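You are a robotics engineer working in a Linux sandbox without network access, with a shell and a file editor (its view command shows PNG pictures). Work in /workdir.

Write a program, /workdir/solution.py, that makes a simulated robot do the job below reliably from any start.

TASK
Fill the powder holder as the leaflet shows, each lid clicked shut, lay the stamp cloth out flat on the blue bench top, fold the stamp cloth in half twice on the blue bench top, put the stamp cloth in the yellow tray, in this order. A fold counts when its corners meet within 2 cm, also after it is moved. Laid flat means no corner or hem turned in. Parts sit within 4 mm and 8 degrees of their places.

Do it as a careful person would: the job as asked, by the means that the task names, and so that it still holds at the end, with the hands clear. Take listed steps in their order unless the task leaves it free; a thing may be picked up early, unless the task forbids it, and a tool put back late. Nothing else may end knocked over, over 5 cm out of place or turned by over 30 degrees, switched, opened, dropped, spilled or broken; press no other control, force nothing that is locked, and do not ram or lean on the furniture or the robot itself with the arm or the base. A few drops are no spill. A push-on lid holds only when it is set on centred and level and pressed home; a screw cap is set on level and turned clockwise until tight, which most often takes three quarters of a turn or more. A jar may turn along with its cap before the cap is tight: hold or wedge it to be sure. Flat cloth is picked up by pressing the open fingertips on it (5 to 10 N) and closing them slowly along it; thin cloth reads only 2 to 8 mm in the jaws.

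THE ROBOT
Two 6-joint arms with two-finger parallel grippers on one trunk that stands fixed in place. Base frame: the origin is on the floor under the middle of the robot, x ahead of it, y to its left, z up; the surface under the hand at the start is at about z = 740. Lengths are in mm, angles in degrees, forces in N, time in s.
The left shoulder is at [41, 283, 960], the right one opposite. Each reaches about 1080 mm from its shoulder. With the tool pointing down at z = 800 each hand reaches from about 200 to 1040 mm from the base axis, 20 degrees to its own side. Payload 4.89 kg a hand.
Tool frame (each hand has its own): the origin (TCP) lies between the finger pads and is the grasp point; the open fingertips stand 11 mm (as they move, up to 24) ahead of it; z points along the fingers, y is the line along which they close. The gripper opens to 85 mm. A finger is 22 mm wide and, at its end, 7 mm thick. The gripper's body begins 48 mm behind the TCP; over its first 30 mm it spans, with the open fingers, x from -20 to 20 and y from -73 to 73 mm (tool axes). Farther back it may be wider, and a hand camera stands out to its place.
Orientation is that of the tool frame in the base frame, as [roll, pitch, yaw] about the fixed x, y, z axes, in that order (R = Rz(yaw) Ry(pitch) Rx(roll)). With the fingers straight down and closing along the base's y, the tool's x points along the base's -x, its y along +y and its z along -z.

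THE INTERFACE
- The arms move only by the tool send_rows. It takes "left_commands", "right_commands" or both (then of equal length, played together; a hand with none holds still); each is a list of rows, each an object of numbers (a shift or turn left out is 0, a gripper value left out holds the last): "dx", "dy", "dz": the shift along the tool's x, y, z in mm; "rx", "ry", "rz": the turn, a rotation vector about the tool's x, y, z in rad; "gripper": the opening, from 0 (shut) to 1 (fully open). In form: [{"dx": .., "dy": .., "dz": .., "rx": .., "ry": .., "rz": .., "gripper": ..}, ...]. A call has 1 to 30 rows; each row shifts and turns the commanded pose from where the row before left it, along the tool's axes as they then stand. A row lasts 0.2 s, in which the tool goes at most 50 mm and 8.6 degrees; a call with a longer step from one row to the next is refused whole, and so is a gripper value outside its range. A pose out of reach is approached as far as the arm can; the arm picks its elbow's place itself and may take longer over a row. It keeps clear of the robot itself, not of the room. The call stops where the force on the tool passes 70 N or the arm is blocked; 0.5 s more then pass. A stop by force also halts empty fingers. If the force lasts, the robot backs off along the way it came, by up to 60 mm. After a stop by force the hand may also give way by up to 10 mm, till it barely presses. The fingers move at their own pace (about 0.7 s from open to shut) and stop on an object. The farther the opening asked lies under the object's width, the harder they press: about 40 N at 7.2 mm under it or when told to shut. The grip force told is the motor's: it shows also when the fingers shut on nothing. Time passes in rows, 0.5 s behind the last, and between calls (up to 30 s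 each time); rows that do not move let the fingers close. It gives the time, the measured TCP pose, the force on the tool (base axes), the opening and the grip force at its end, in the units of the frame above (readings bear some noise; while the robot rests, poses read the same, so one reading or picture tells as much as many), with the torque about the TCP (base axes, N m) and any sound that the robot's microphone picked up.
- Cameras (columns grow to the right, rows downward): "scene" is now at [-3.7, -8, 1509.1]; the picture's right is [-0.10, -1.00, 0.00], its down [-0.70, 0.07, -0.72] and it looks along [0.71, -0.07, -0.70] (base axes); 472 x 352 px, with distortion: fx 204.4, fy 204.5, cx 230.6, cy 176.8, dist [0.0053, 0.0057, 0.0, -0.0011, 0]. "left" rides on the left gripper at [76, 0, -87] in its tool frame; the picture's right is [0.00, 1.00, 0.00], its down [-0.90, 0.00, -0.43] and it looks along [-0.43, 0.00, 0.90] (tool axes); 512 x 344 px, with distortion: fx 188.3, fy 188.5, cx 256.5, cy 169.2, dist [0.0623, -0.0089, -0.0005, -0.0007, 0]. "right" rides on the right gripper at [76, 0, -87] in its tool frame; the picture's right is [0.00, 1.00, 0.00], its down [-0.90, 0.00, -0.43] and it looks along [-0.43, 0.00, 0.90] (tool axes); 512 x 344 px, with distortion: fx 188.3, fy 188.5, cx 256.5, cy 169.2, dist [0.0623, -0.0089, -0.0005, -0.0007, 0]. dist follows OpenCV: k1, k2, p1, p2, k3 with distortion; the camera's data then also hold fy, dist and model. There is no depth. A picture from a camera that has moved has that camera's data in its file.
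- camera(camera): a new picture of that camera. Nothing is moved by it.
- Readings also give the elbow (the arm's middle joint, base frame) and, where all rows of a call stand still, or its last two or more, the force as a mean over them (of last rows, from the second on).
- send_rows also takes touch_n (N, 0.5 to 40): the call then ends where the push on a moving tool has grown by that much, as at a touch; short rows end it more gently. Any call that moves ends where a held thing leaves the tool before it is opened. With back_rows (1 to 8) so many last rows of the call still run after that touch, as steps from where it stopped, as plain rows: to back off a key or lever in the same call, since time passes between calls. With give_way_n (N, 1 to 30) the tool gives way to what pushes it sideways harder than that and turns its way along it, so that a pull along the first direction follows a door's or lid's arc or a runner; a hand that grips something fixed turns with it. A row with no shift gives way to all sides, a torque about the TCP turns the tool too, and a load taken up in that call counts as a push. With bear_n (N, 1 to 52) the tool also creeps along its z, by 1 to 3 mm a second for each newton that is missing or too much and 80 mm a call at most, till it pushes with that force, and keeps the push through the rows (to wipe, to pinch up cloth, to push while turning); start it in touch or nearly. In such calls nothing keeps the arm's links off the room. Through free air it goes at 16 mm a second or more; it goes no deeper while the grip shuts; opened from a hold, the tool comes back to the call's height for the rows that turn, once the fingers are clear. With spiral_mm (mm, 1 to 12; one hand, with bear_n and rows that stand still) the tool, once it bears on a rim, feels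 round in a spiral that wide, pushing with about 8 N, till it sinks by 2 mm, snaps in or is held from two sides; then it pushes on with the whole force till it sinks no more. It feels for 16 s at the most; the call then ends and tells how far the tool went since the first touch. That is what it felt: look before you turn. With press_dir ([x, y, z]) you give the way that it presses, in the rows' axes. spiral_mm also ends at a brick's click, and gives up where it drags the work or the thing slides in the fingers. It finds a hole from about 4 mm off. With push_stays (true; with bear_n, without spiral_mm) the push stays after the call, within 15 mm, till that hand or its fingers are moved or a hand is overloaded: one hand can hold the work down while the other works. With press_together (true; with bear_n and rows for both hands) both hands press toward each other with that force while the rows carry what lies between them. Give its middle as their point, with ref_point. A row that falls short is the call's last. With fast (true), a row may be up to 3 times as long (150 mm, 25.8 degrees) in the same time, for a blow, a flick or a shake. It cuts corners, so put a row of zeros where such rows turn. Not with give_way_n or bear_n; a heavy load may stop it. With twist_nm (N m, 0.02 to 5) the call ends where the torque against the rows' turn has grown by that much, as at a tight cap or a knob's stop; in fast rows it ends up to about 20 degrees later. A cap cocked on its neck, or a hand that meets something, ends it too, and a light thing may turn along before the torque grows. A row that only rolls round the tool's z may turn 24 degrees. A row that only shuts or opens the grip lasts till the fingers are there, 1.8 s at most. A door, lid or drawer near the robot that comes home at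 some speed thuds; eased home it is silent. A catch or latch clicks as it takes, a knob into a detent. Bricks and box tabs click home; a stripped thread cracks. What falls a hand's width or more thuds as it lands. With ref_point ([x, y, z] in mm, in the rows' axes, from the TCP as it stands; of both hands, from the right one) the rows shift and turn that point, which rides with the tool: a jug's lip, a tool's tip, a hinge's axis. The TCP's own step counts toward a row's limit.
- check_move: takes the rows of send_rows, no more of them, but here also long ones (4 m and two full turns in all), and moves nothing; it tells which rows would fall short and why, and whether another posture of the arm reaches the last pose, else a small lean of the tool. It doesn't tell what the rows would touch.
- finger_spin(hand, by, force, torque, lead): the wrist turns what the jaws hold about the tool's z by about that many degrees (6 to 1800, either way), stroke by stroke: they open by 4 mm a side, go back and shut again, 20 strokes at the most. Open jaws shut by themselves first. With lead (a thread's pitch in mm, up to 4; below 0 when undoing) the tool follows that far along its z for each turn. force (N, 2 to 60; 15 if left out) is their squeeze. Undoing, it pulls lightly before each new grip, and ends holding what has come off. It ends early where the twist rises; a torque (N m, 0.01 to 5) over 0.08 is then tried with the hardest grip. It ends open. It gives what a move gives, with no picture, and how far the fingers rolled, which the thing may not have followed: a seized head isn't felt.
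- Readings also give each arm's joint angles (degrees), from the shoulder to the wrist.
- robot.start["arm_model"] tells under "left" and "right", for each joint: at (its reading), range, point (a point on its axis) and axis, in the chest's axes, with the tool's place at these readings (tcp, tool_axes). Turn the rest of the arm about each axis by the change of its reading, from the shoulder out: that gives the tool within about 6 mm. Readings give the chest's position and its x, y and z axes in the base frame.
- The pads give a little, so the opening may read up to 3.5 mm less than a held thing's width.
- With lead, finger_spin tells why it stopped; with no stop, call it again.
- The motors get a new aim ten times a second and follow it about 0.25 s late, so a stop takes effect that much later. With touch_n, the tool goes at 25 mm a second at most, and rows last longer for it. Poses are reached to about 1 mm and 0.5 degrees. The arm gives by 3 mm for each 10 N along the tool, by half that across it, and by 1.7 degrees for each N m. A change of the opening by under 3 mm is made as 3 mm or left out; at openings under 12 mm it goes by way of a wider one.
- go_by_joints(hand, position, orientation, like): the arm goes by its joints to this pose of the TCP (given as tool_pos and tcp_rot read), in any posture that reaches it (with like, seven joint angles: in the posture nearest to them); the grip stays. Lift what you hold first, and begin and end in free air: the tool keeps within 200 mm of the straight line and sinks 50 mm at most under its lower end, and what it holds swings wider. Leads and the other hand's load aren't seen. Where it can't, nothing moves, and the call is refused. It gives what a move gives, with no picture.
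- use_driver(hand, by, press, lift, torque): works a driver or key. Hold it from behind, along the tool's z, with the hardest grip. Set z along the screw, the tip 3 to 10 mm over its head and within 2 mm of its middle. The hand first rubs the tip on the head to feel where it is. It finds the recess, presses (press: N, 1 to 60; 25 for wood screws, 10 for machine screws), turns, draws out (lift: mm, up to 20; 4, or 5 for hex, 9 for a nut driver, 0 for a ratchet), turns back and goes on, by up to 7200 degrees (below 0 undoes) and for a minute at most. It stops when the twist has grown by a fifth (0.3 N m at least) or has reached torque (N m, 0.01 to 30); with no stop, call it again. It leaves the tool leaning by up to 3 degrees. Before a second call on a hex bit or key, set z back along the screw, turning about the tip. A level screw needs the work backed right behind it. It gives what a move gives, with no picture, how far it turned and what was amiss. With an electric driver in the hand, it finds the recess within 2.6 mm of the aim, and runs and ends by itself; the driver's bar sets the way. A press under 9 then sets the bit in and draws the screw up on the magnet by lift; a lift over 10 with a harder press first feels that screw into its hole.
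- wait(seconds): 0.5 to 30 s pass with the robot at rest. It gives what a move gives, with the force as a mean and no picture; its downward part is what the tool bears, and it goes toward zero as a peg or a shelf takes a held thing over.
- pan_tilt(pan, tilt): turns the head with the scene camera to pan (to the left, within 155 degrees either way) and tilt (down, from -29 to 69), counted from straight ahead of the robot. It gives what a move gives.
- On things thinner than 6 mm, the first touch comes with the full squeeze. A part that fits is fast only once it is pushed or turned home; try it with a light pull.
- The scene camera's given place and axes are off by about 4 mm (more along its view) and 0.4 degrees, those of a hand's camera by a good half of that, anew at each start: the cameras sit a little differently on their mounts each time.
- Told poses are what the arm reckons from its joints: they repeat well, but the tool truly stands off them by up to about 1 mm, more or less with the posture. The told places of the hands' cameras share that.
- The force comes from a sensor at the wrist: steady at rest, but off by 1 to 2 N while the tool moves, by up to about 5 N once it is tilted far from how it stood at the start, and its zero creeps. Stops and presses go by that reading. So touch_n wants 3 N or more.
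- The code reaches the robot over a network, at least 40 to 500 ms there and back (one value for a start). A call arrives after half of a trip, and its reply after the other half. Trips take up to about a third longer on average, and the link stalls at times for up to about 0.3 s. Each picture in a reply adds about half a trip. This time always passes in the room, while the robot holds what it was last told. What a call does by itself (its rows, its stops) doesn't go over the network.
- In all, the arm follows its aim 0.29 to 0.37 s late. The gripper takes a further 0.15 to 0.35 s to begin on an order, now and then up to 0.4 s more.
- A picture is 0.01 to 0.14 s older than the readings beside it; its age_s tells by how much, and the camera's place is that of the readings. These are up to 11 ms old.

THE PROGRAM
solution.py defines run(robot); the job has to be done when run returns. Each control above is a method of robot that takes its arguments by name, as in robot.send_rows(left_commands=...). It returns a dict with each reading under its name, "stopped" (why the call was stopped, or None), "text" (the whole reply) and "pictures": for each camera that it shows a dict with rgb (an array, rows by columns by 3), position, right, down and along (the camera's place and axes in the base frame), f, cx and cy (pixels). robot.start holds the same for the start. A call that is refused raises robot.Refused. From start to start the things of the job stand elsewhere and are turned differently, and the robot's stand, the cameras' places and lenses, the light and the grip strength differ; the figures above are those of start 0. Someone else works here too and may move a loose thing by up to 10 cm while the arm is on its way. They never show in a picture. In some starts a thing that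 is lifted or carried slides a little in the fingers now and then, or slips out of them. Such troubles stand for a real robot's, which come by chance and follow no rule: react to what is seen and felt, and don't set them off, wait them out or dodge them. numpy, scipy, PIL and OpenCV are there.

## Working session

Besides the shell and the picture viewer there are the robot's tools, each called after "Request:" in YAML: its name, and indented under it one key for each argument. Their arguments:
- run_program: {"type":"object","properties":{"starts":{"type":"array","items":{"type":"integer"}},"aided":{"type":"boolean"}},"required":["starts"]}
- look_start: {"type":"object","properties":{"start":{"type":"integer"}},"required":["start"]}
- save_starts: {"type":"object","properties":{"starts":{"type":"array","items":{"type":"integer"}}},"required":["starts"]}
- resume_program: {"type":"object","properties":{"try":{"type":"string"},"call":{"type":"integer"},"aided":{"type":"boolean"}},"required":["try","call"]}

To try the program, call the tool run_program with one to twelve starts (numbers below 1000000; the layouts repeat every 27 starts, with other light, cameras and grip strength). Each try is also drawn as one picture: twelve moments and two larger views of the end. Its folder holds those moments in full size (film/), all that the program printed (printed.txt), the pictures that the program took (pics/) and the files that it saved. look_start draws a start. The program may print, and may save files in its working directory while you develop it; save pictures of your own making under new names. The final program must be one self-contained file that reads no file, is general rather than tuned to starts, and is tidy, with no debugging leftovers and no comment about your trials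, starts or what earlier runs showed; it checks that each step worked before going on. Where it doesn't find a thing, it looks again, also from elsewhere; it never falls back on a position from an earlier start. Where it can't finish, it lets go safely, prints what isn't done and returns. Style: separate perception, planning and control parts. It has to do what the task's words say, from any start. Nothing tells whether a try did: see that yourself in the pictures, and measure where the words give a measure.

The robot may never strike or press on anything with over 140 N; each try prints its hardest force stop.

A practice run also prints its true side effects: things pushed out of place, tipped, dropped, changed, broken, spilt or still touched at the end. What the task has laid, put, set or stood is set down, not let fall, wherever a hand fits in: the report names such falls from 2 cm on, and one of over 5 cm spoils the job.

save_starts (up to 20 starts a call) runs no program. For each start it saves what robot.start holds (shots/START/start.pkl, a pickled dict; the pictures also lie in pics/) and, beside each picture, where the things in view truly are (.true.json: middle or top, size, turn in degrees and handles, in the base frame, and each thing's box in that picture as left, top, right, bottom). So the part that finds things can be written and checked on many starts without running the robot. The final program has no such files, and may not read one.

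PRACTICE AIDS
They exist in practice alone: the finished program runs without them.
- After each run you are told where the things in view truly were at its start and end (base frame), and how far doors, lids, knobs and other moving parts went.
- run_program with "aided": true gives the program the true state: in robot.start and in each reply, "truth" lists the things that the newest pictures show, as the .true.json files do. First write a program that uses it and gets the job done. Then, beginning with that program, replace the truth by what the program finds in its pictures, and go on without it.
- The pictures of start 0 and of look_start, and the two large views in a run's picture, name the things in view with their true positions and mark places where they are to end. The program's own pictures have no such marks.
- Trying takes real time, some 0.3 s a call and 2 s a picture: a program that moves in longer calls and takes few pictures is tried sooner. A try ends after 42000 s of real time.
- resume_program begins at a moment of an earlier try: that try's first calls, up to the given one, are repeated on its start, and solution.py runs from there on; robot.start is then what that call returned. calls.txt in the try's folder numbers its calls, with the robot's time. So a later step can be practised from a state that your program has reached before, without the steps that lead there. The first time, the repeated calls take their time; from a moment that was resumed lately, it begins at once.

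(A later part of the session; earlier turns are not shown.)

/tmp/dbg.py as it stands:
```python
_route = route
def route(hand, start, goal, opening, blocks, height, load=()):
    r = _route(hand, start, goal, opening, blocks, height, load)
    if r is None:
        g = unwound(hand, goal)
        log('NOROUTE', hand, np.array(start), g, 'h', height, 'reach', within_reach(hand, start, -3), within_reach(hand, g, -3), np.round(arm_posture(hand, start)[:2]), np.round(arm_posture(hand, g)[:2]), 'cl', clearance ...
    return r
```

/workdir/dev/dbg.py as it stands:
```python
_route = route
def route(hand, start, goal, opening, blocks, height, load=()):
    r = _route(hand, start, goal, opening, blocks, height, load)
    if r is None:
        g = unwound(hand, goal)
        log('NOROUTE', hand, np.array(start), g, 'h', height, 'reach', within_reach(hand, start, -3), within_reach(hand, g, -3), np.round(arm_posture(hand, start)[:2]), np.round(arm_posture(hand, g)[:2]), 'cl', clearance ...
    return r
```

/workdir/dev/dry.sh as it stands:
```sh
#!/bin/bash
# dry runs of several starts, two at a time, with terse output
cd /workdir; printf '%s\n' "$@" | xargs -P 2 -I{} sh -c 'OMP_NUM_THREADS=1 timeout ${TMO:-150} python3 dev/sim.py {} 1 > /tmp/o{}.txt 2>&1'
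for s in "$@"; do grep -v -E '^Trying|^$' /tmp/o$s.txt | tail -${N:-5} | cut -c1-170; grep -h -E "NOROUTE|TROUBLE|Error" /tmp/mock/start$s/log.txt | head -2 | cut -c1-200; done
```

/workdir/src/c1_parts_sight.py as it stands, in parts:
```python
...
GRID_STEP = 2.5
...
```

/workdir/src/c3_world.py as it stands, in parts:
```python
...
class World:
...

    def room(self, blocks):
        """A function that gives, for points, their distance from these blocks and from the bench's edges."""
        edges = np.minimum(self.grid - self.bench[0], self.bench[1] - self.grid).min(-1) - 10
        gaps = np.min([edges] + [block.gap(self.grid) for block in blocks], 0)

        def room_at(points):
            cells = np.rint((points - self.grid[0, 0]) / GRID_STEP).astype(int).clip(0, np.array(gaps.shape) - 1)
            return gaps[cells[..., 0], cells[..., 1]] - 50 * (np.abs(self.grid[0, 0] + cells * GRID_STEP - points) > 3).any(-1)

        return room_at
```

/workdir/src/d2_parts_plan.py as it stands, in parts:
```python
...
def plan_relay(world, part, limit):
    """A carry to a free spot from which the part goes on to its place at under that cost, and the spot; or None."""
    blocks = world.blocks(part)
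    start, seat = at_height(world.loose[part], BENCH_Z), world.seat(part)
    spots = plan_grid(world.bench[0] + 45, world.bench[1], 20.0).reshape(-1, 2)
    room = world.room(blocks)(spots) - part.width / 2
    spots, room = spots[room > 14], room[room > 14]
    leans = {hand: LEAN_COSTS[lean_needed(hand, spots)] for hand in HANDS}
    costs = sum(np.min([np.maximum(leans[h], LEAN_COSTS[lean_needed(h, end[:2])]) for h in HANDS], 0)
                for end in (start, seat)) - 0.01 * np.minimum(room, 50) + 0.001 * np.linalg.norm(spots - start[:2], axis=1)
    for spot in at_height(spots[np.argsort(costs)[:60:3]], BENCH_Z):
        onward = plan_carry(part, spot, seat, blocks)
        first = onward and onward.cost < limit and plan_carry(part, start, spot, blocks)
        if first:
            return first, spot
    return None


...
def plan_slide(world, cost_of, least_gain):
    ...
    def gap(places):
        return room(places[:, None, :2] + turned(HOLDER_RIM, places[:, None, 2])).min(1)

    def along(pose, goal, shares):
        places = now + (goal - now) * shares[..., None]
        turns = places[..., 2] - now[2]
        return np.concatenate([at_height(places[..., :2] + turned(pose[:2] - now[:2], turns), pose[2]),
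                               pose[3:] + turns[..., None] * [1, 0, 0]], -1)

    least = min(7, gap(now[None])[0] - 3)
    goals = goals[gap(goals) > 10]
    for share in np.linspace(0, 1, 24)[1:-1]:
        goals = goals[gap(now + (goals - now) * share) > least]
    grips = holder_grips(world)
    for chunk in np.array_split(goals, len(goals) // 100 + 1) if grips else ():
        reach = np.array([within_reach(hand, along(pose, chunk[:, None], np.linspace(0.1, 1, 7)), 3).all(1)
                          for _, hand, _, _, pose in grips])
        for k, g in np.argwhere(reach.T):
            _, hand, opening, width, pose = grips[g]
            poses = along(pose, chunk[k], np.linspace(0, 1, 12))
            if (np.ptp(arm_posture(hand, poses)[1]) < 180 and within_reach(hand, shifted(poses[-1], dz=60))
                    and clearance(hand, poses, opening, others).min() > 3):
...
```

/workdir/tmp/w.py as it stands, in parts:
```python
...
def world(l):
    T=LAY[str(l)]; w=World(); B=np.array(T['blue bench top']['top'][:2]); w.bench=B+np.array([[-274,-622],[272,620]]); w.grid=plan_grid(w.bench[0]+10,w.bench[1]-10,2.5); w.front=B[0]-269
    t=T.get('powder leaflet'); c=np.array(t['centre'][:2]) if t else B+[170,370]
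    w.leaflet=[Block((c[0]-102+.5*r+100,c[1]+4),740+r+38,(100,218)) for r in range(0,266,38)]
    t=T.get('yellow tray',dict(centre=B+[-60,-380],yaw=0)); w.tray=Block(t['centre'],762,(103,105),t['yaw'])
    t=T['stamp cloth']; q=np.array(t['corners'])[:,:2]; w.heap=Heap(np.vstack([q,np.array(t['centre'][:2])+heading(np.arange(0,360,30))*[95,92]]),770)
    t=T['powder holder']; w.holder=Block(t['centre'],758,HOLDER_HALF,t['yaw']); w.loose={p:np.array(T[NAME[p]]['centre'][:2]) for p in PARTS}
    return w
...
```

```bash
cd /workdir; cat > dev/ed.py <<'EOF'
def sub(p,a,b):
    p='/workdir/src/'+p if '/' not in p else p
    s=open(p).read(); assert a in s,(p,a); open(p,'w').write(s.replace(a,b))
EOF
python3 - <<'EOF'
exec(open('/workdir/dev/ed.py').read())
s=open('src/c3_world.py').read(); a=s.index('    def room(self')
open('src/c3_world.py','w').write(s[:a]+'''    def room(self, blocks):
        """A function that gives, for points, their distances from these blocks and from the bench's edges."""
        gaps = np.min([block.gap(self.grid) for block in blocks], 0)

        def room_at(points):
            cells = np.rint((points - self.grid[0, 0]) / GRID_STEP).astype(int).clip(0, np.array(gaps.shape) - 1)
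            edges = np.minimum(points - self.bench[0], self.bench[1] - points).min(-1) - 10
            return np.stack([gaps[cells[..., 0], cells[..., 1]], edges], -1)

        return room_at
''')
sub('d2_parts_plan.py',"room = world.room(blocks)(spots) - part.width / 2","room = world.room(blocks)(spots).min(1) - part.width / 2")
sub('d2_parts_plan.py','''    least = min(7, gap(now[None])[0] - 3)
    goals = goals[gap(goals) > 10]
    for share in np.linspace(0, 1, 24)[1:-1]:
        goals = goals[gap(now + (goals - now) * share) > least]
''','''    least = np.minimum(7, gap(now[None])[0] - 3)
    goals = goals[(gap(goals) > 10).all(1)]
    for share in np.linspace(0, 1, 24)[1:-1]:
        goals = goals[(gap(now + (goals - now) * share) > least).all(1)]
''')
EOF
bash dev/build.sh dev/trace.py dev/dbg.py; timeout 560 dev/dry.sh 11 1 2 3 5 7 8 9 10 13 14 17 18 19 20 22 23 24 25 26
```

```text
11 calls 186 pics 52 clock 358 cpu 42 placed 10
1 calls 157 pics 48 clock 300 cpu 36 placed 10
2 calls 161 pics 48 clock 316 cpu 33 placed 10
3 calls 172 pics 50 clock 339 cpu 39 placed 10
5 calls 157 pics 48 clock 313 cpu 34 placed 10
7 calls 165 pics 48 clock 334 cpu 36 placed 10
8 calls 162 pics 50 clock 318 cpu 36 placed 10
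9 calls 161 pics 48 clock 332 cpu 44 placed 10
10 calls 157 pics 48 clock 317 cpu 39 placed 10
13 calls 157 pics 48 clock 309 cpu 34 placed 10
14 calls 166 pics 50 clock 330 cpu 38 placed 10
17 calls 157 pics 48 clock 302 cpu 35 placed 10
18 calls 163 pics 50 clock 332 cpu 43 placed 10
19 calls 176 pics 51 clock 346 cpu 43 placed 10
20 calls 163 pics 49 clock 327 cpu 41 placed 10
22 calls 171 pics 49 clock 340 cpu 41 placed 10
23 calls 153 pics 48 clock 304 cpu 36 placed 10
24 calls 162 pics 50 clock 314 cpu 40 placed 10
25 calls 157 pics 44 clock 303 cpu 40 placed 10
26 calls 161 pics 48 clock 312 cpu 37 placed 10
```

Request:
run_program:
  starts: [540,541,542,543,544,546,551,552,555,556,561,565]
  aided: true

```text
start 540: the program ran to its end; ended at 631 s after 288 calls; force stops 0; side effects: none; picture: runs/016_start540/film.png
truly, at the start (base frame, mm): powder holder middle [955.0, -74.0, 749.0], turned -79.0 degrees; champagne powder jar middle [674.0, 254.0, 757.0], turned 85.0 degrees; white powder jar middle [888.0, 189.0, 757.0], turned -171.0 degrees; teal powder jar middle [818.0, 186.0, 757.0], turned -174.0 degrees; ruby powder jar middle [852.0, 288.0, 757.0], turned -60.0 degrees; anti static dabber middle [742.0, 183.0, 776.0], turned -162.0 degrees; powder brush middle [639.0, 392.0, 776.0], turned 37.0 degrees; gold jar lid middle [897.0, 397.0, 746.0], turned -177.0 degrees; white jar lid middle [772.0, 82.0, 746.0], turned 94.0 degrees; teal jar lid middle [707.0, 441.0, 746.0], turned -73.0 degrees; red jar lid middle [770.0, 259.0, 746.0], turned 154.0 degrees; stamp cloth middle [747.0, -94.0, 753.0], its own corners [[764.0, -11.0, 741.0], [824.0, -54.0, 741.0], [821.0, -214.0, 741.0], [594.0, -141.0, 741.0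]], 45% lying open; blue bench top top [869.0, -75.0, 740.0], turned -90.0 degrees; cloth tray top [895.0, -431.0, 744.0], turned -95.0 degrees; yellow tray middle [895.0, -431.0, 751.0], turned -95.0 degrees; powder leaflet middle [1039.0, 320.0, 873.0], turned -90.0 degrees
truly, at the end (base frame, mm): powder holder middle [1033.0, -154.0, 749.0], turned -106.0 degrees; champagne powder jar middle [1076.0, -32.0, 762.0], turned 101.0 degrees; white powder jar middle [1060.0, -89.0, 762.0], turned -156.0 degrees; teal powder jar middle [1044.0, -144.0, 762.0], turned -168.0 degrees; ruby powder jar middle [1028.0, -200.0, 762.0], turned -85.0 degrees; anti static dabber middle [1013.0, -247.0, 781.0], turned 175.0 degrees; powder brush middle [1001.0, -288.0, 781.0], turned -8.0 degrees; gold jar lid middle [1076.0, -32.0, 778.0], turned 166.0 degrees; white jar lid middle [1060.0, -89.0, 778.0], turned 95.0 degrees; teal jar lid middle [1044.0, -144.0, 778.0], turned -79.0 degrees; red jar lid middle [1028.0, -200.0, 778.0], turned 130.0 degrees; stamp cloth middle [747.0, -94.0, 753.0], its own corners [[764.0, -11.0, 741.0], [824.0, -54.0, 741.0], [821.0, -214.0, 741.0], [594.0, -141.0, 741.0]], 45% lying open; blue bench top top [869.0, -75.0, 740.0], turned -90.0 degrees; cloth tray top [895.0, -431.0, 744.0], turned -95.0 degrees; yellow tray middle [895.0, -431.0, 751.0], turned -95.0 degrees
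Trying again: something is in the way of the fingers.

start 541: the program ran to its end; ended at 408 s after 220 calls; force stops 0; side effects: none; picture: runs/016_start541/film.png
truly, at the start (base frame, mm): powder holder middle [940.0, -97.0, 749.0], turned -86.0 degrees; champagne powder jar middle [805.0, 61.0, 757.0], turned -83.0 degrees; white powder jar middle [741.0, 266.0, 757.0], turned 2.0 degrees; teal powder jar middle [637.0, -1.0, 757.0], turned -8.0 degrees; ruby powder jar middle [654.0, 269.0, 757.0], turned 154.0 degrees; anti static dabber middle [897.0, 417.0, 776.0], turned 131.0 degrees; powder brush middle [730.0, 103.0, 776.0], turned 90.0 degrees; gold jar lid middle [879.0, 214.0, 746.0], turned 72.0 degrees; white jar lid middle [833.0, 303.0, 746.0], turned -144.0 degrees; teal jar lid middle [627.0, 414.0, 746.0], turned -121.0 degrees; red jar lid middle [705.0, 383.0, 746.0], turned 11.0 degrees; stamp cloth middle [742.0, -139.0, 752.0], its own corners [[759.0, -54.0, 741.0], [819.0, -97.0, 741.0], [806.0, -270.0, 741.0], [609.0, -161.0, 741.0]], 46% lying open; blue bench top top [869.0, -75.0, 740.0], turned -90.0 degrees; cloth tray top [787.0, -451.0, 744.0], turned -113.0 degrees
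truly, at the end (base frame, mm): powder holder middle [1016.0, -232.0, 749.0], turned -103.0 degrees; champagne powder jar middle [1050.0, -108.0, 762.0], turned -100.0 degrees; white powder jar middle [1039.0, -164.0, 762.0], turned -6.0 degrees; teal powder jar middle [1026.0, -221.0, 762.0], turned -19.0 degrees; anti static dabber middle [1002.0, -325.0, 781.0], turned 77.0 degrees; powder brush middle [993.0, -367.0, 781.0], turned 50.0 degrees; gold jar lid middle [1050.0, -108.0, 778.0], turned 62.0 degrees; white jar lid middle [1039.0, -164.0, 778.0], turned -176.0 degrees; teal jar lid middle [1026.0, -221.0, 778.0], turned -175.0 degrees; red jar lid middle [1013.0, -278.0, 778.0], turned -36.0 degrees; stamp cloth middle [742.0, -139.0, 752.0], its own corners [[759.0, -54.0, 741.0], [819.0, -97.0, 741.0], [806.0, -270.0, 741.0], [609.0, -161.0, 741.0]], 46% lying open; blue bench top top [869.0, -75.0, 740.0], turned -90.0 degrees; cloth tray top [787.0, -451.0, 744.0], turned -113.0 degrees; yellow tray middle [787.0, -451.0, 751.0], turned -113.0 degrees

start 542: the program ran to its end; ended at 448 s after 232 calls; force stops 0; side effects: none; picture: runs/016_start542/film.png
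truly, at the start (base frame, mm): powder holder middle [931.0, -106.0, 749.0], turned 83.0 degrees; champagne powder jar middle [664.0, 135.0, 757.0], turned 100.0 degrees; white powder jar middle [780.0, 495.0, 757.0], turned 106.0 degrees; teal powder jar middle [720.0, 221.0, 757.0], turned -62.0 degrees; ruby powder jar middle [798.0, 254.0, 757.0], turned 148.0 degrees; anti static dabber middle [849.0, 447.0, 776.0], turned 2.0 degrees; powder brush middle [871.0, 169.0, 776.0], turned -76.0 degrees; gold jar lid middle [710.0, 57.0, 746.0], turned -58.0 degrees; white jar lid middle [863.0, 356.0, 746.0], turned -163.0 degrees; teal jar lid middle [693.0, 317.0, 746.0], turned -139.0 degrees; red jar lid middle [819.0, 51.0, 746.0], turned -60.0 degrees; stamp cloth middle [738.0, -131.0, 758.0], its own corners [[742.0, -59.0, 741.0], [821.0, -75.0, 741.0], [804.0, -245.0, 741.0], [646.0, -168.0, 741.0]], 34% lying open; blue bench top top [869.0, -75.0, 740.0], turned -90.0 degrees; cloth tray top [870.0, -459.0, 744.0], turned -67.0 degrees; powder leaflet middle [1039.0, 320.0, 873.0], turned -90.0 degrees
truly, at the end (base frame, mm): powder holder middle [895.0, -68.0, 749.0], turned 75.0 degrees; champagne powder jar middle [855.0, -191.0, 762.0], turned 85.0 degrees; white powder jar middle [870.0, -135.0, 762.0], turned 73.0 degrees; teal powder jar middle [886.0, -79.0, 762.0], turned -78.0 degrees; ruby powder jar middle [899.0, -22.0, 762.0], turned 132.0 degrees; anti static dabber middle [913.0, 24.0, 781.0], turned -29.0 degrees; powder brush middle [925.0, 66.0, 781.0], turned -84.0 degrees; gold jar lid middle [855.0, -191.0, 778.0], turned -81.0 degrees; white jar lid middle [870.0, -136.0, 779.0], turned 166.0 degrees; teal jar lid middle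 [886.0, -79.0, 778.0], turned -168.0 degrees; red jar lid middle [899.0, -22.0, 778.0], turned -61.0 degrees; stamp cloth middle [738.0, -130.0, 757.0], its own corners [[742.0, -59.0, 741.0], [821.0, -75.0, 741.0], [804.0, -245.0, 741.0], [646.0, -169.0, 741.0]], 34% lying open; blue bench top top [869.0, -75.0, 740.0], turned -90.0 degrees; cloth tray top [870.0, -459.0, 744.0], turned -67.0 degrees; yellow tray middle [870.0, -459.0, 751.0], turned -67.0 degrees; powder leaflet middle [1039.0, 320.0, 873.0], turned -90.0 degrees
Trying again: the holder is not where it was.
Trying again: the brush is not in its place.

start 543: the program ran to its end; ended at 552 s after 243 calls; force stops 0; side effects: none; picture: runs/016_start543/film.png
truly, at the start (base frame, mm): powder holder middle [988.0, -119.0, 749.0], turned -109.0 degrees; champagne powder jar middle [879.0, 239.0, 757.0], turned 128.0 degrees; white powder jar middle [758.0, 338.0, 757.0], turned -137.0 degrees; teal powder jar middle [647.0, 134.0, 757.0], turned 59.0 degrees; ruby powder jar middle [745.0, 462.0, 757.0], turned 150.0 degrees; anti static dabber middle [818.0, 246.0, 776.0], turned -10.0 degrees; powder brush middle [890.0, 327.0, 776.0], turned -151.0 degrees; gold jar lid middle [666.0, 384.0, 746.0], turned -114.0 degrees; white jar lid middle [777.0, 105.0, 746.0], turned 163.0 degrees; teal jar lid middle [674.0, 243.0, 746.0], turned 117.0 degrees; red jar lid middle [746.0, 202.0, 746.0], turned -180.0 degrees; stamp cloth middle [724.0, -159.0, 755.0], its own corners [[732.0, -82.0, 742.0], [814.0, -104.0, 741.0], [791.0, -271.0, 746.0], [588.0, -231.0, 756.0]], 38% lying open; blue bench top top [869.0, -75.0, 740.0], turned -90.0 degrees; cloth tray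 top [786.0, -443.0, 744.0], turned -94.0 degrees; yellow tray middle [786.0, -443.0, 751.0], turned -94.0 degrees
truly, at the end (base frame, mm): powder holder middle [1027.0, -169.0, 749.0], turned -106.0 degrees; champagne powder jar middle [1068.0, -47.0, 762.0], turned 23.0 degrees; white powder jar middle [1052.0, -103.0, 762.0], turned 122.0 degrees; teal powder jar middle [1037.0, -159.0, 762.0], turned -26.0 degrees; ruby powder jar middle [1021.0, -214.0, 762.0], turned 16.0 degrees; anti static dabber middle [1008.0, -261.0, 781.0], turned -128.0 degrees; powder brush middle [997.0, -303.0, 781.0], turned 84.0 degrees; gold jar lid middle [1068.0, -47.0, 778.0], turned 112.0 degrees; white jar lid middle [1052.0, -103.0, 778.0], turned 51.0 degrees; teal jar lid middle [1037.0, -159.0, 778.0], turned -1.0 degrees; red jar lid middle [1020.0, -214.0, 779.0], turned 69.0 degrees; stamp cloth middle [724.0, -159.0, 755.0], its own corners [[732.0, -82.0, 742.0], [814.0, -104.0, 741.0], [791.0, -271.0, 746.0], [588.0, -231.0, 756.0]], 38% lying open; blue bench top top [869.0, -75.0, 740.0], turned -90.0 degrees; cloth tray top [786.0, -443.0, 744.0], turned -94.0 degrees; yellow tray middle [786.0, -443.0, 751.0], turned -94.0 degrees
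Trying again: the holder does not slide.

start 544: the program ran to its end; ended at 530 s after 247 calls; force stops 0; side effects: none; picture: runs/016_start544/film.png
truly, at the start (base frame, mm): powder holder middle [1027.0, -204.0, 749.0], turned -122.0 degrees; champagne powder jar middle [904.0, 37.0, 757.0], turned -37.0 degrees; white powder jar middle [772.0, 130.0, 757.0], turned 51.0 degrees; teal powder jar middle [870.0, 205.0, 757.0], turned -130.0 degrees; ruby powder jar middle [799.0, 218.0, 757.0], turned 4.0 degrees; anti static dabber middle [714.0, 22.0, 776.0], turned 94.0 degrees; powder brush middle [889.0, 280.0, 776.0], turned -179.0 degrees; gold jar lid middle [790.0, -65.0, 746.0], turned 84.0 degrees; white jar lid middle [801.0, 28.0, 746.0], turned 34.0 degrees; teal jar lid middle [817.0, 363.0, 746.0], turned -122.0 degrees; red jar lid middle [716.0, 229.0, 746.0], turned -52.0 degrees; stamp cloth middle [782.0, -192.0, 755.0], its own corners [[784.0, -119.0, 741.0], [859.0, -151.0, 741.0], [867.0, -294.0, 753.0], [663.0, -228.0, 777.0]], 35% lying open; blue bench top top [919.0, -175.0, 740.0], turned -90.0 degrees; cloth tray top [900.0, -529.0, 744.0], turned -90.0 degrees
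truly, at the end (base frame, mm): powder holder middle [1055.0, -417.0, 749.0], turned -62.0 degrees; white powder jar middle [1028.0, -351.0, 762.0], turned 28.0 degrees; teal powder jar middle [1056.0, -402.0, 762.0], turned -131.0 degrees; ruby powder jar middle [1082.0, -453.0, 762.0], turned -28.0 degrees; anti static dabber middle [1105.0, -497.0, 781.0], turned 72.0 degrees; powder brush middle [1125.0, -534.0, 781.0], turned 149.0 degrees; gold jar lid middle [1001.0, -300.0, 778.0], turned 88.0 degrees; white jar lid middle [1028.0, -351.0, 778.0], turned 22.0 degrees; teal jar lid middle [1056.0, -402.0, 778.0], turned -152.0 degrees; red jar lid middle [1082.0, -453.0, 778.0], turned -80.0 degrees; stamp cloth middle [782.0, -192.0, 755.0], its own corners [[784.0, -119.0, 741.0], [859.0, -151.0, 741.0], [867.0, -294.0, 753.0], [663.0, -228.0, 777.0]], 35% lying open; blue bench top top [919.0, -175.0, 740.0], turned -90.0 degrees; cloth tray top [900.0, -529.0, 744.0], turned -90.0 degrees; yellow tray middle [900.0, -529.0, 751.0], turned -90.0 degrees

start 546: the program ran to its end; ended at 520 s after 236 calls; force stops 0; side effects: none; picture: runs/016_start546/film.png
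truly, at the start (base frame, mm): powder holder middle [974.0, -190.0, 749.0], turned -89.0 degrees; champagne powder jar middle [878.0, 164.0, 757.0], turned -16.0 degrees; white powder jar middle [751.0, -45.0, 757.0], turned 5.0 degrees; teal powder jar middle [1055.0, -98.0, 757.0], turned -94.0 degrees; ruby powder jar middle [738.0, 349.0, 757.0], turned -57.0 degrees; anti static dabber middle [706.0, 99.0, 776.0], turned -170.0 degrees; powder brush middle [822.0, 43.0, 776.0], turned 48.0 degrees; gold jar lid middle [851.0, -67.0, 746.0], turned 97.0 degrees; white jar lid middle [848.0, 255.0, 746.0], turned 45.0 degrees; teal jar lid middle [699.0, 161.0, 746.0], turned 180.0 degrees; red jar lid middle [872.0, 341.0, 746.0], turned -154.0 degrees; stamp cloth middle [795.0, -267.0, 755.0], its own corners [[800.0, -186.0, 743.0], [870.0, -228.0, 741.0], [846.0, -378.0, 741.0], [680.0, -355.0, 741.0]], 36% lying open; blue bench top top [919.0, -175.0, 740.0], turned -90.0 degrees; cloth tray top [891.0, -510.0, 744.0], turned -82.0 degrees
truly, at the end (base frame, mm): powder holder middle [931.0, -25.0, 749.0], turned -90.0 degrees; champagne powder jar middle [938.0, 104.0, 762.0], turned -17.0 degrees; white powder jar middle [939.0, 46.0, 762.0], turned 30.0 degrees; teal powder jar middle [939.0, -12.0, 762.0], turned -85.0 degrees; ruby powder jar middle [938.0, -70.0, 762.0], turned -89.0 degrees; anti static dabber middle [939.0, -120.0, 781.0], turned 167.0 degrees; powder brush middle [939.0, -162.0, 781.0], turned 34.0 degrees; gold jar lid middle [938.0, 104.0, 778.0], turned 89.0 degrees; white jar lid middle [939.0, 46.0, 778.0], turned 30.0 degrees; teal jar lid middle [939.0, -12.0, 778.0], turned 172.0 degrees; red jar lid middle [938.0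, -70.0, 778.0], turned -177.0 degrees; stamp cloth middle [795.0, -267.0, 755.0], its own corners [[800.0, -186.0, 743.0], [870.0, -228.0, 741.0], [846.0, -378.0, 741.0], [680.0, -355.0, 741.0]], 36% lying open; blue bench top top [919.0, -175.0, 740.0], turned -90.0 degrees; cloth tray top [891.0, -510.0, 744.0], turned -82.0 degrees; yellow tray middle [891.0, -510.0, 751.0], turned -82.0 degrees
Trying again: the champagne jar is not where it was.

start 551: the program ran to its end; ended at 282 s after 156 calls; force stops 0; side effects: none; picture: runs/016_start551/film.png
truly, at the start (base frame, mm): powder holder middle [1024.0, -37.0, 749.0], turned 179.0 degrees; champagne powder jar middle [795.0, -18.0, 757.0], turned -29.0 degrees; white powder jar middle [927.0, 177.0, 757.0], turned -79.0 degrees; teal powder jar middle [929.0, 303.0, 757.0], turned -49.0 degrees; ruby powder jar middle [692.0, 157.0, 757.0], turned -89.0 degrees; anti static dabber middle [735.0, -17.0, 776.0], turned 45.0 degrees; powder brush middle [893.0, 74.0, 776.0], turned -155.0 degrees; gold jar lid middle [741.0, 394.0, 746.0], turned 107.0 degrees; white jar lid middle [822.0, 121.0, 746.0], turned -25.0 degrees; teal jar lid middle [736.0, 92.0, 746.0], turned 0.0 degrees; red jar lid middle [793.0, 221.0, 746.0], turned 140.0 degrees; stamp cloth middle [796.0, -160.0, 756.0], its own corners [[808.0, -85.0, 751.0], [873.0, -129.0, 741.0], [845.0, -279.0, 741.0], [665.0, -187.0, 741.0]], 34% lying open; blue bench top top [919.0, -125.0, 740.0], turned -90.0 degrees; cloth tray top [811.0, -435.0, 744.0], turned -113.0 degrees; yellow tray middle [811.0, -435.0, 751.0], turned -113.0 degrees
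truly, at the end (base frame, mm): powder holder middle [937.0, -107.0, 749.0], turned 99.0 degrees; champagne powder jar middle [951.0, -237.0, 762.0], turned -45.0 degrees; white powder jar middle [927.0, 177.0, 757.0], turned -79.0 degrees; teal powder jar middle [929.0, 303.0, 757.0], turned -49.0 degrees; ruby powder jar middle [692.0, 157.0, 757.0], turned -89.0 degrees; anti static dabber middle [735.0, -17.0, 776.0], turned 45.0 degrees; powder brush middle [893.0, 74.0, 776.0], turned -155.0 degrees; gold jar lid middle [741.0, 394.0, 746.0], turned 107.0 degrees; white jar lid middle [822.0, 121.0, 746.0], turned -25.0 degrees; teal jar lid middle [736.0, 92.0, 746.0], turned 0.0 degrees; red jar lid middle [793.0, 221.0, 746.0], turned 140.0 degrees; stamp cloth middle [796.0, -160.0, 756.0], its own corners [[808.0, -85.0, 751.0], [873.0, -129.0, 741.0], [845.0, -279.0, 741.0], [665.0, -187.0, 741.0]], 34% lying open; blue bench top top [919.0, -125.0, 740.0], turned -90.0 degrees; cloth tray top [811.0, -435.0, 744.0], turned -113.0 degrees; powder leaflet middle [1089.0, 270.0, 873.0], turned -90.0 degrees; yellow tray middle [811.0, -435.0, 751.0], turned -113.0 degrees
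Trying again: the holder is not where it was.
Trying again: the holder is not where it was.
Trying again: the holder is not where it was.
Trying again: the holder is not where it was.
Trying again: the holder is not where it was.
Trying again: the holder is not where it was.

start 552: the program ran to its end; ended at 589 s after 282 calls; force stops 0; side effects: none; picture: runs/016_start552/film.png
truly, at the start (base frame, mm): powder holder middle [1042.0, -156.0, 749.0], turned 89.0 degrees; champagne powder jar middle [773.0, 110.0, 757.0], turned -142.0 degrees; white powder jar middle [830.0, 235.0, 757.0], turned 158.0 degrees; teal powder jar middle [914.0, 10.0, 757.0], turned -21.0 degrees; ruby powder jar middle [687.0, 60.0, 757.0], turned -12.0 degrees; anti static dabber middle [774.0, 39.0, 776.0], turned 45.0 degrees; powder brush middle [707.0, 306.0, 776.0], turned -161.0 degrees; gold jar lid middle [703.0, 208.0, 746.0], turned 36.0 degrees; white jar lid middle [861.0, 335.0, 746.0], turned -109.0 degrees; teal jar lid middle [795.0, 329.0, 746.0], turned -1.0 degrees; red jar lid middle [878.0, 117.0, 746.0], turned 52.0 degrees; stamp cloth middle [735.0, -97.0, 758.0], its own corners [[744.0, -26.0, 741.0], [809.0, -65.0, 741.0], [793.0, -212.0, 741.0], [618.0, -136.0, 741.0]], 33% lying open; blue bench top top [869.0, -75.0, 740.0], turned -90.0 degrees; cloth tray top [779.0, -365.0, 744.0], turned -101.0 degrees; yellow tray middle [779.0, -365.0, 751.0], turned -101.0 degrees
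truly, at the end (base frame, mm): powder holder middle [909.0, -76.0, 749.0], turned 75.0 degrees; champagne powder jar middle [869.0, -199.0, 762.0], turned -126.0 degrees; white powder jar middle [885.0, -143.0, 762.0], turned 176.0 degrees; teal powder jar middle [900.0, -86.0, 762.0], turned 23.0 degrees; ruby powder jar middle [915.0, -31.0, 762.0], turned 22.0 degrees; anti static dabber middle [927.0, 16.0, 781.0], turned 62.0 degrees; powder brush middle [938.0, 58.0, 781.0], turned -176.0 degrees; gold jar lid middle [869.0, -199.0, 778.0], turned 30.0 degrees; white jar lid middle [885.0, -143.0, 778.0], turned -118.0 degrees; teal jar lid middle [900.0, -86.0, 778.0], turned 0.0 degrees; red jar lid middle [915.0, -31.0, 778.0], turned 60.0 degrees; stamp cloth middle [735.0, -97.0, 758.0], its own corners [[744.0, -26.0, 741.0], [809.0, -65.0, 741.0], [793.0, -212.0, 741.0], [618.0, -136.0, 741.0]], 33% lying open; blue bench top top [869.0, -75.0, 740.0], turned -90.0 degrees; cloth tray top [779.0, -365.0, 744.0], turned -101.0 degrees; powder leaflet middle [1039.0, 320.0, 873.0], turned -90.0 degrees; yellow tray middle [779.0, -365.0, 751.0], turned -101.0 degrees
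Trying again: the brush is out of reach.
Trying again: the brush is not in its place.
Trying again: the brush is not where it was.
Trying again: the brush is not where it was.
Trying again: the brush is not where it was.
Trying again: the brush is not where it was.

start 555: the program ran to its end; ended at 583 s after 263 calls; force stops 0; side effects: none; picture: runs/016_start555/film.png
truly, at the start (base frame, mm): powder holder middle [1035.0, -285.0, 749.0], turned 94.0 degrees; champagne powder jar middle [717.0, -60.0, 757.0], turned 95.0 degrees; white powder jar middle [632.0, 241.0, 757.0], turned -76.0 degrees; teal powder jar middle [753.0, 250.0, 757.0], turned 99.0 degrees; ruby powder jar middle [667.0, 385.0, 757.0], turned 162.0 degrees; anti static dabber middle [882.0, -157.0, 776.0], turned 108.0 degrees; powder brush middle [814.0, 13.0, 776.0], turned 62.0 degrees; gold jar lid middle [777.0, 345.0, 746.0], turned 119.0 degrees; white jar lid middle [711.0, 11.0, 746.0], turned 48.0 degrees; teal jar lid middle [757.0, 130.0, 746.0], turned -11.0 degrees; red jar lid middle [822.0, 188.0, 746.0], turned 94.0 degrees; stamp cloth middle [748.0, -210.0, 756.0], its own corners [[760.0, -141.0, 743.0], [822.0, -178.0, 741.0], [801.0, -337.0, 752.0], [634.0, -233.0, 741.0]], 34% lying open; blue bench top top [869.0, -175.0, 740.0], turned -90.0 degrees; cloth tray top [751.0, -545.0, 744.0], turned -75.0 degrees; yellow tray middle [751.0, -545.0, 751.0], turned -75.0 degrees
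truly, at the end (base frame, mm): powder holder middle [956.0, -119.0, 749.0], turned 118.0 degrees; champagne powder jar middle [1012.0, -236.0, 762.0], turned 76.0 degrees; white powder jar middle [984.0, -184.0, 762.0], turned -118.0 degrees; teal powder jar middle [956.0, -133.0, 762.0], turned 70.0 degrees; ruby powder jar middle [930.0, -82.0, 762.0], turned 156.0 degrees; anti static dabber middle [905.0, -38.0, 781.0], turned 116.0 degrees; powder brush middle [886.0, -1.0, 781.0], turned 62.0 degrees; gold jar lid middle [1012.0, -235.0, 779.0], turned 82.0 degrees; white jar lid middle [984.0, -184.0, 778.0], turned 35.0 degrees; teal jar lid middle [956.0, -133.0, 778.0], turned -34.0 degrees; red jar lid middle [930.0, -82.0, 778.0], turned 80.0 degrees; stamp cloth middle [757.0, -214.0, 755.0], its own corners [[760.0, -141.0, 743.0], [822.0, -178.0, 741.0], [802.0, -337.0, 751.0], [677.0, -284.0, 741.0]], 30% lying open; blue bench top top [869.0, -175.0, 740.0], turned -90.0 degrees; cloth tray top [751.0, -545.0, 744.0], turned -75.0 degrees; yellow tray middle [751.0, -545.0, 751.0], turned -75.0 degrees
Trying again: the holder is not where it was.
Trying again: the fingers missed.
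Trying again: the holder is not where it was.
Trying again: the brush is not in its place.

start 556: the program ran to its end; ended at 493 s after 235 calls; force stops 0; side effects: none; picture: runs/016_start556/film.png
truly, at the start (base frame, mm): powder holder middle [959.0, -36.0, 749.0], turned -94.0 degrees; champagne powder jar middle [797.0, 99.0, 757.0], turned -18.0 degrees; white powder jar middle [706.0, 279.0, 757.0], turned -80.0 degrees; teal powder jar middle [749.0, 187.0, 757.0], turned 169.0 degrees; ruby powder jar middle [815.0, 516.0, 757.0], turned 72.0 degrees; anti static dabber middle [792.0, 344.0, 776.0], turned -93.0 degrees; powder brush middle [714.0, 111.0, 776.0], turned -127.0 degrees; gold jar lid middle [668.0, 350.0, 746.0], turned -112.0 degrees; white jar lid middle [676.0, 510.0, 746.0], turned -15.0 degrees; teal jar lid middle [789.0, 443.0, 746.0], turned -43.0 degrees; red jar lid middle [871.0, 304.0, 746.0], turned -9.0 degrees; stamp cloth middle [760.0, -99.0, 754.0], its own corners [[783.0, -14.0, 741.0], [835.0, -70.0, 741.0], [795.0, -224.0, 741.0], [619.0, -151.0, 741.0]], 37% lying open; blue bench top top [869.0, -25.0, 740.0], turned -90.0 degrees; cloth tray top [773.0, -371.0, 744.0], turned -93.0 degrees; yellow tray middle [773.0, -371.0, 751.0], turned -93.0 degrees
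truly, at the end (base frame, mm): powder holder middle [1026.0, -120.0, 749.0], turned -100.0 degrees; champagne powder jar middle [1056.0, 4.0, 762.0], turned -17.0 degrees; white powder jar middle [1046.0, -52.0, 762.0], turned -111.0 degrees; teal powder jar middle [1035.0, -109.0, 762.0], turned 144.0 degrees; ruby powder jar middle [1024.0, -167.0, 762.0], turned 19.0 degrees; anti static dabber middle [1016.0, -214.0, 781.0], turned -138.0 degrees; powder brush middle [1008.0, -256.0, 781.0], turned -164.0 degrees; gold jar lid middle [1056.0, 4.0, 778.0], turned -142.0 degrees; white jar lid middle [1046.0, -52.0, 778.0], turned -67.0 degrees; teal jar lid middle [1035.0, -109.0, 778.0], turned -76.0 degrees; red jar lid middle [1024.0, -167.0, 778.0], turned -47.0 degrees; stamp cloth middle [760.0, -99.0, 754.0], its own corners [[783.0, -14.0, 741.0], [835.0, -70.0, 741.0], [795.0, -224.0, 741.0], [619.0, -151.0, 741.0]], 37% lying open; blue bench top top [869.0, -25.0, 740.0], turned -90.0 degrees; cloth tray top [773.0, -371.0, 744.0], turned -93.0 degrees; yellow tray middle [773.0, -371.0, 751.0], turned -93.0 degrees
Trying again: the hand was stopped on its way.

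start 561: the program ran to its end; ended at 448 s after 219 calls; force stops 0; side effects: none; picture: runs/016_start561/film.png
truly, at the start (base frame, mm): powder holder middle [946.0, -122.0, 749.0], turned 112.0 degrees; champagne powder jar middle [785.0, 164.0, 757.0], turned -97.0 degrees; white powder jar middle [647.0, 322.0, 757.0], turned 165.0 degrees; teal powder jar middle [737.0, 387.0, 757.0], turned 124.0 degrees; ruby powder jar middle [879.0, 182.0, 757.0], turned -55.0 degrees; anti static dabber middle [751.0, 30.0, 776.0], turned -108.0 degrees; powder brush middle [640.0, -38.0, 776.0], turned 96.0 degrees; gold jar lid middle [663.0, 52.0, 746.0], turned 133.0 degrees; white jar lid middle [884.0, 330.0, 746.0], turned -161.0 degrees; teal jar lid middle [651.0, 437.0, 746.0], turned 132.0 degrees; red jar lid middle [759.0, 269.0, 746.0], turned 146.0 degrees; stamp cloth middle [748.0, -110.0, 756.0], its own corners [[760.0, -41.0, 743.0], [822.0, -78.0, 741.0], [801.0, -237.0, 752.0], [634.0, -133.0, 741.0]], 34% lying open; blue bench top top [869.0, -75.0, 740.0], turned -90.0 degrees; cloth tray top [790.0, -438.0, 744.0], turned -97.0 degrees; yellow tray middle [790.0, -438.0, 751.0], turned -97.0 degrees; powder leaflet middle [1040.0, 314.0, 873.0], turned -90.0 degrees
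truly, at the end (base frame, mm): powder holder middle [1023.0, -176.0, 749.0], turned 113.0 degrees; champagne powder jar middle [1066.0, -299.0, 762.0], turned -96.0 degrees; white powder jar middle [1044.0, -245.0, 762.0], turned 162.0 degrees; teal powder jar middle [1021.0, -192.0, 762.0], turned 95.0 degrees; ruby powder jar middle [999.0, -138.0, 762.0], turned -34.0 degrees; anti static dabber middle [979.0, -93.0, 781.0], turned -107.0 degrees; powder brush middle [964.0, -53.0, 781.0], turned 111.0 degrees; gold jar lid middle [1066.0, -299.0, 779.0], turned 111.0 degrees; white jar lid middle [1044.0, -245.0, 778.0], turned 168.0 degrees; teal jar lid middle [1021.0, -192.0, 778.0], turned 95.0 degrees; red jar lid middle [999.0, -138.0, 778.0], turned 131.0 degrees; stamp cloth middle [748.0, -110.0, 756.0], its own corners [[760.0, -41.0, 743.0], [822.0, -78.0, 741.0], [801.0, -237.0, 752.0], [634.0, -133.0, 741.0]], 34% lying open; blue bench top top [869.0, -75.0, 740.0], turned -90.0 degrees; cloth tray top [790.0, -438.0, 744.0], turned -97.0 degrees; yellow tray middle [790.0, -438.0, 751.0], turned -97.0 degrees; powder leaflet middle [1040.0, 314.0, 873.0], turned -90.0 degrees
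Trying again: the holder is not where it was.

start 565: the program ran to its end; ended at 455 s after 210 calls; force stops 0; side effects: none; picture: runs/016_start565/film.png
truly, at the start (base frame, mm): powder holder middle [775.0, 97.0, 749.0], turned -1.0 degrees; champagne powder jar middle [844.0, 472.0, 757.0], turned 156.0 degrees; white powder jar middle [724.0, 408.0, 757.0], turned 5.0 degrees; teal powder jar middle [754.0, 215.0, 757.0], turned 6.0 degrees; ruby powder jar middle [754.0, 522.0, 757.0], turned -87.0 degrees; anti static dabber middle [1010.0, 14.0, 776.0], turned 83.0 degrees; powder brush middle [938.0, -33.0, 776.0], turned -147.0 degrees; gold jar lid middle [656.0, 327.0, 746.0], turned -62.0 degrees; white jar lid middle [859.0, 392.0, 746.0], turned 47.0 degrees; teal jar lid middle [758.0, 304.0, 746.0], turned 108.0 degrees; red jar lid middle [886.0, 196.0, 746.0], turned 44.0 degrees; stamp cloth middle [748.0, -60.0, 756.0], its own corners [[760.0, 9.0, 743.0], [822.0, -28.0, 741.0], [801.0, -187.0, 752.0], [634.0, -83.0, 741.0]], 34% lying open; blue bench top top [869.0, -25.0, 740.0], turned -90.0 degrees; cloth tray top [807.0, -367.0, 744.0], turned -89.0 degrees
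truly, at the end (base frame, mm): powder holder middle [1005.0, -67.0, 749.0], turned -74.0 degrees; champagne powder jar middle [976.0, 59.0, 762.0], turned 77.0 degrees; white powder jar middle [992.0, 3.0, 762.0], turned -71.0 degrees; teal powder jar middle [1007.0, -53.0, 762.0], turned -53.0 degrees; ruby powder jar middle [1024.0, -109.0, 762.0], turned -163.0 degrees; anti static dabber middle [1038.0, -156.0, 781.0], turned 11.0 degrees; powder brush middle [1049.0, -196.0, 781.0], turned 147.0 degrees; gold jar lid middle [976.0, 59.0, 778.0], turned -159.0 degrees; white jar lid middle [992.0, 3.0, 778.0], turned -47.0 degrees; teal jar lid middle [1007.0, -53.0, 778.0], turned 19.0 degrees; red jar lid middle [1024.0, -109.0, 778.0], turned -35.0 degrees; stamp cloth middle [748.0, -60.0, 756.0], its own corners [[760.0, 9.0, 743.0], [822.0, -28.0, 741.0], [801.0, -187.0, 752.0], [634.0, -83.0, 741.0]], 34% lying open; blue bench top top [869.0, -25.0, 740.0], turned -90.0 degrees; cloth tray top [807.0, -367.0, 744.0], turned -89.0 degrees; powder leaflet middle [1039.0, 370.0, 873.0], turned -90.0 degrees; yellow tray middle [807.0, -367.0, 751.0], turned -89.0 degrees
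```

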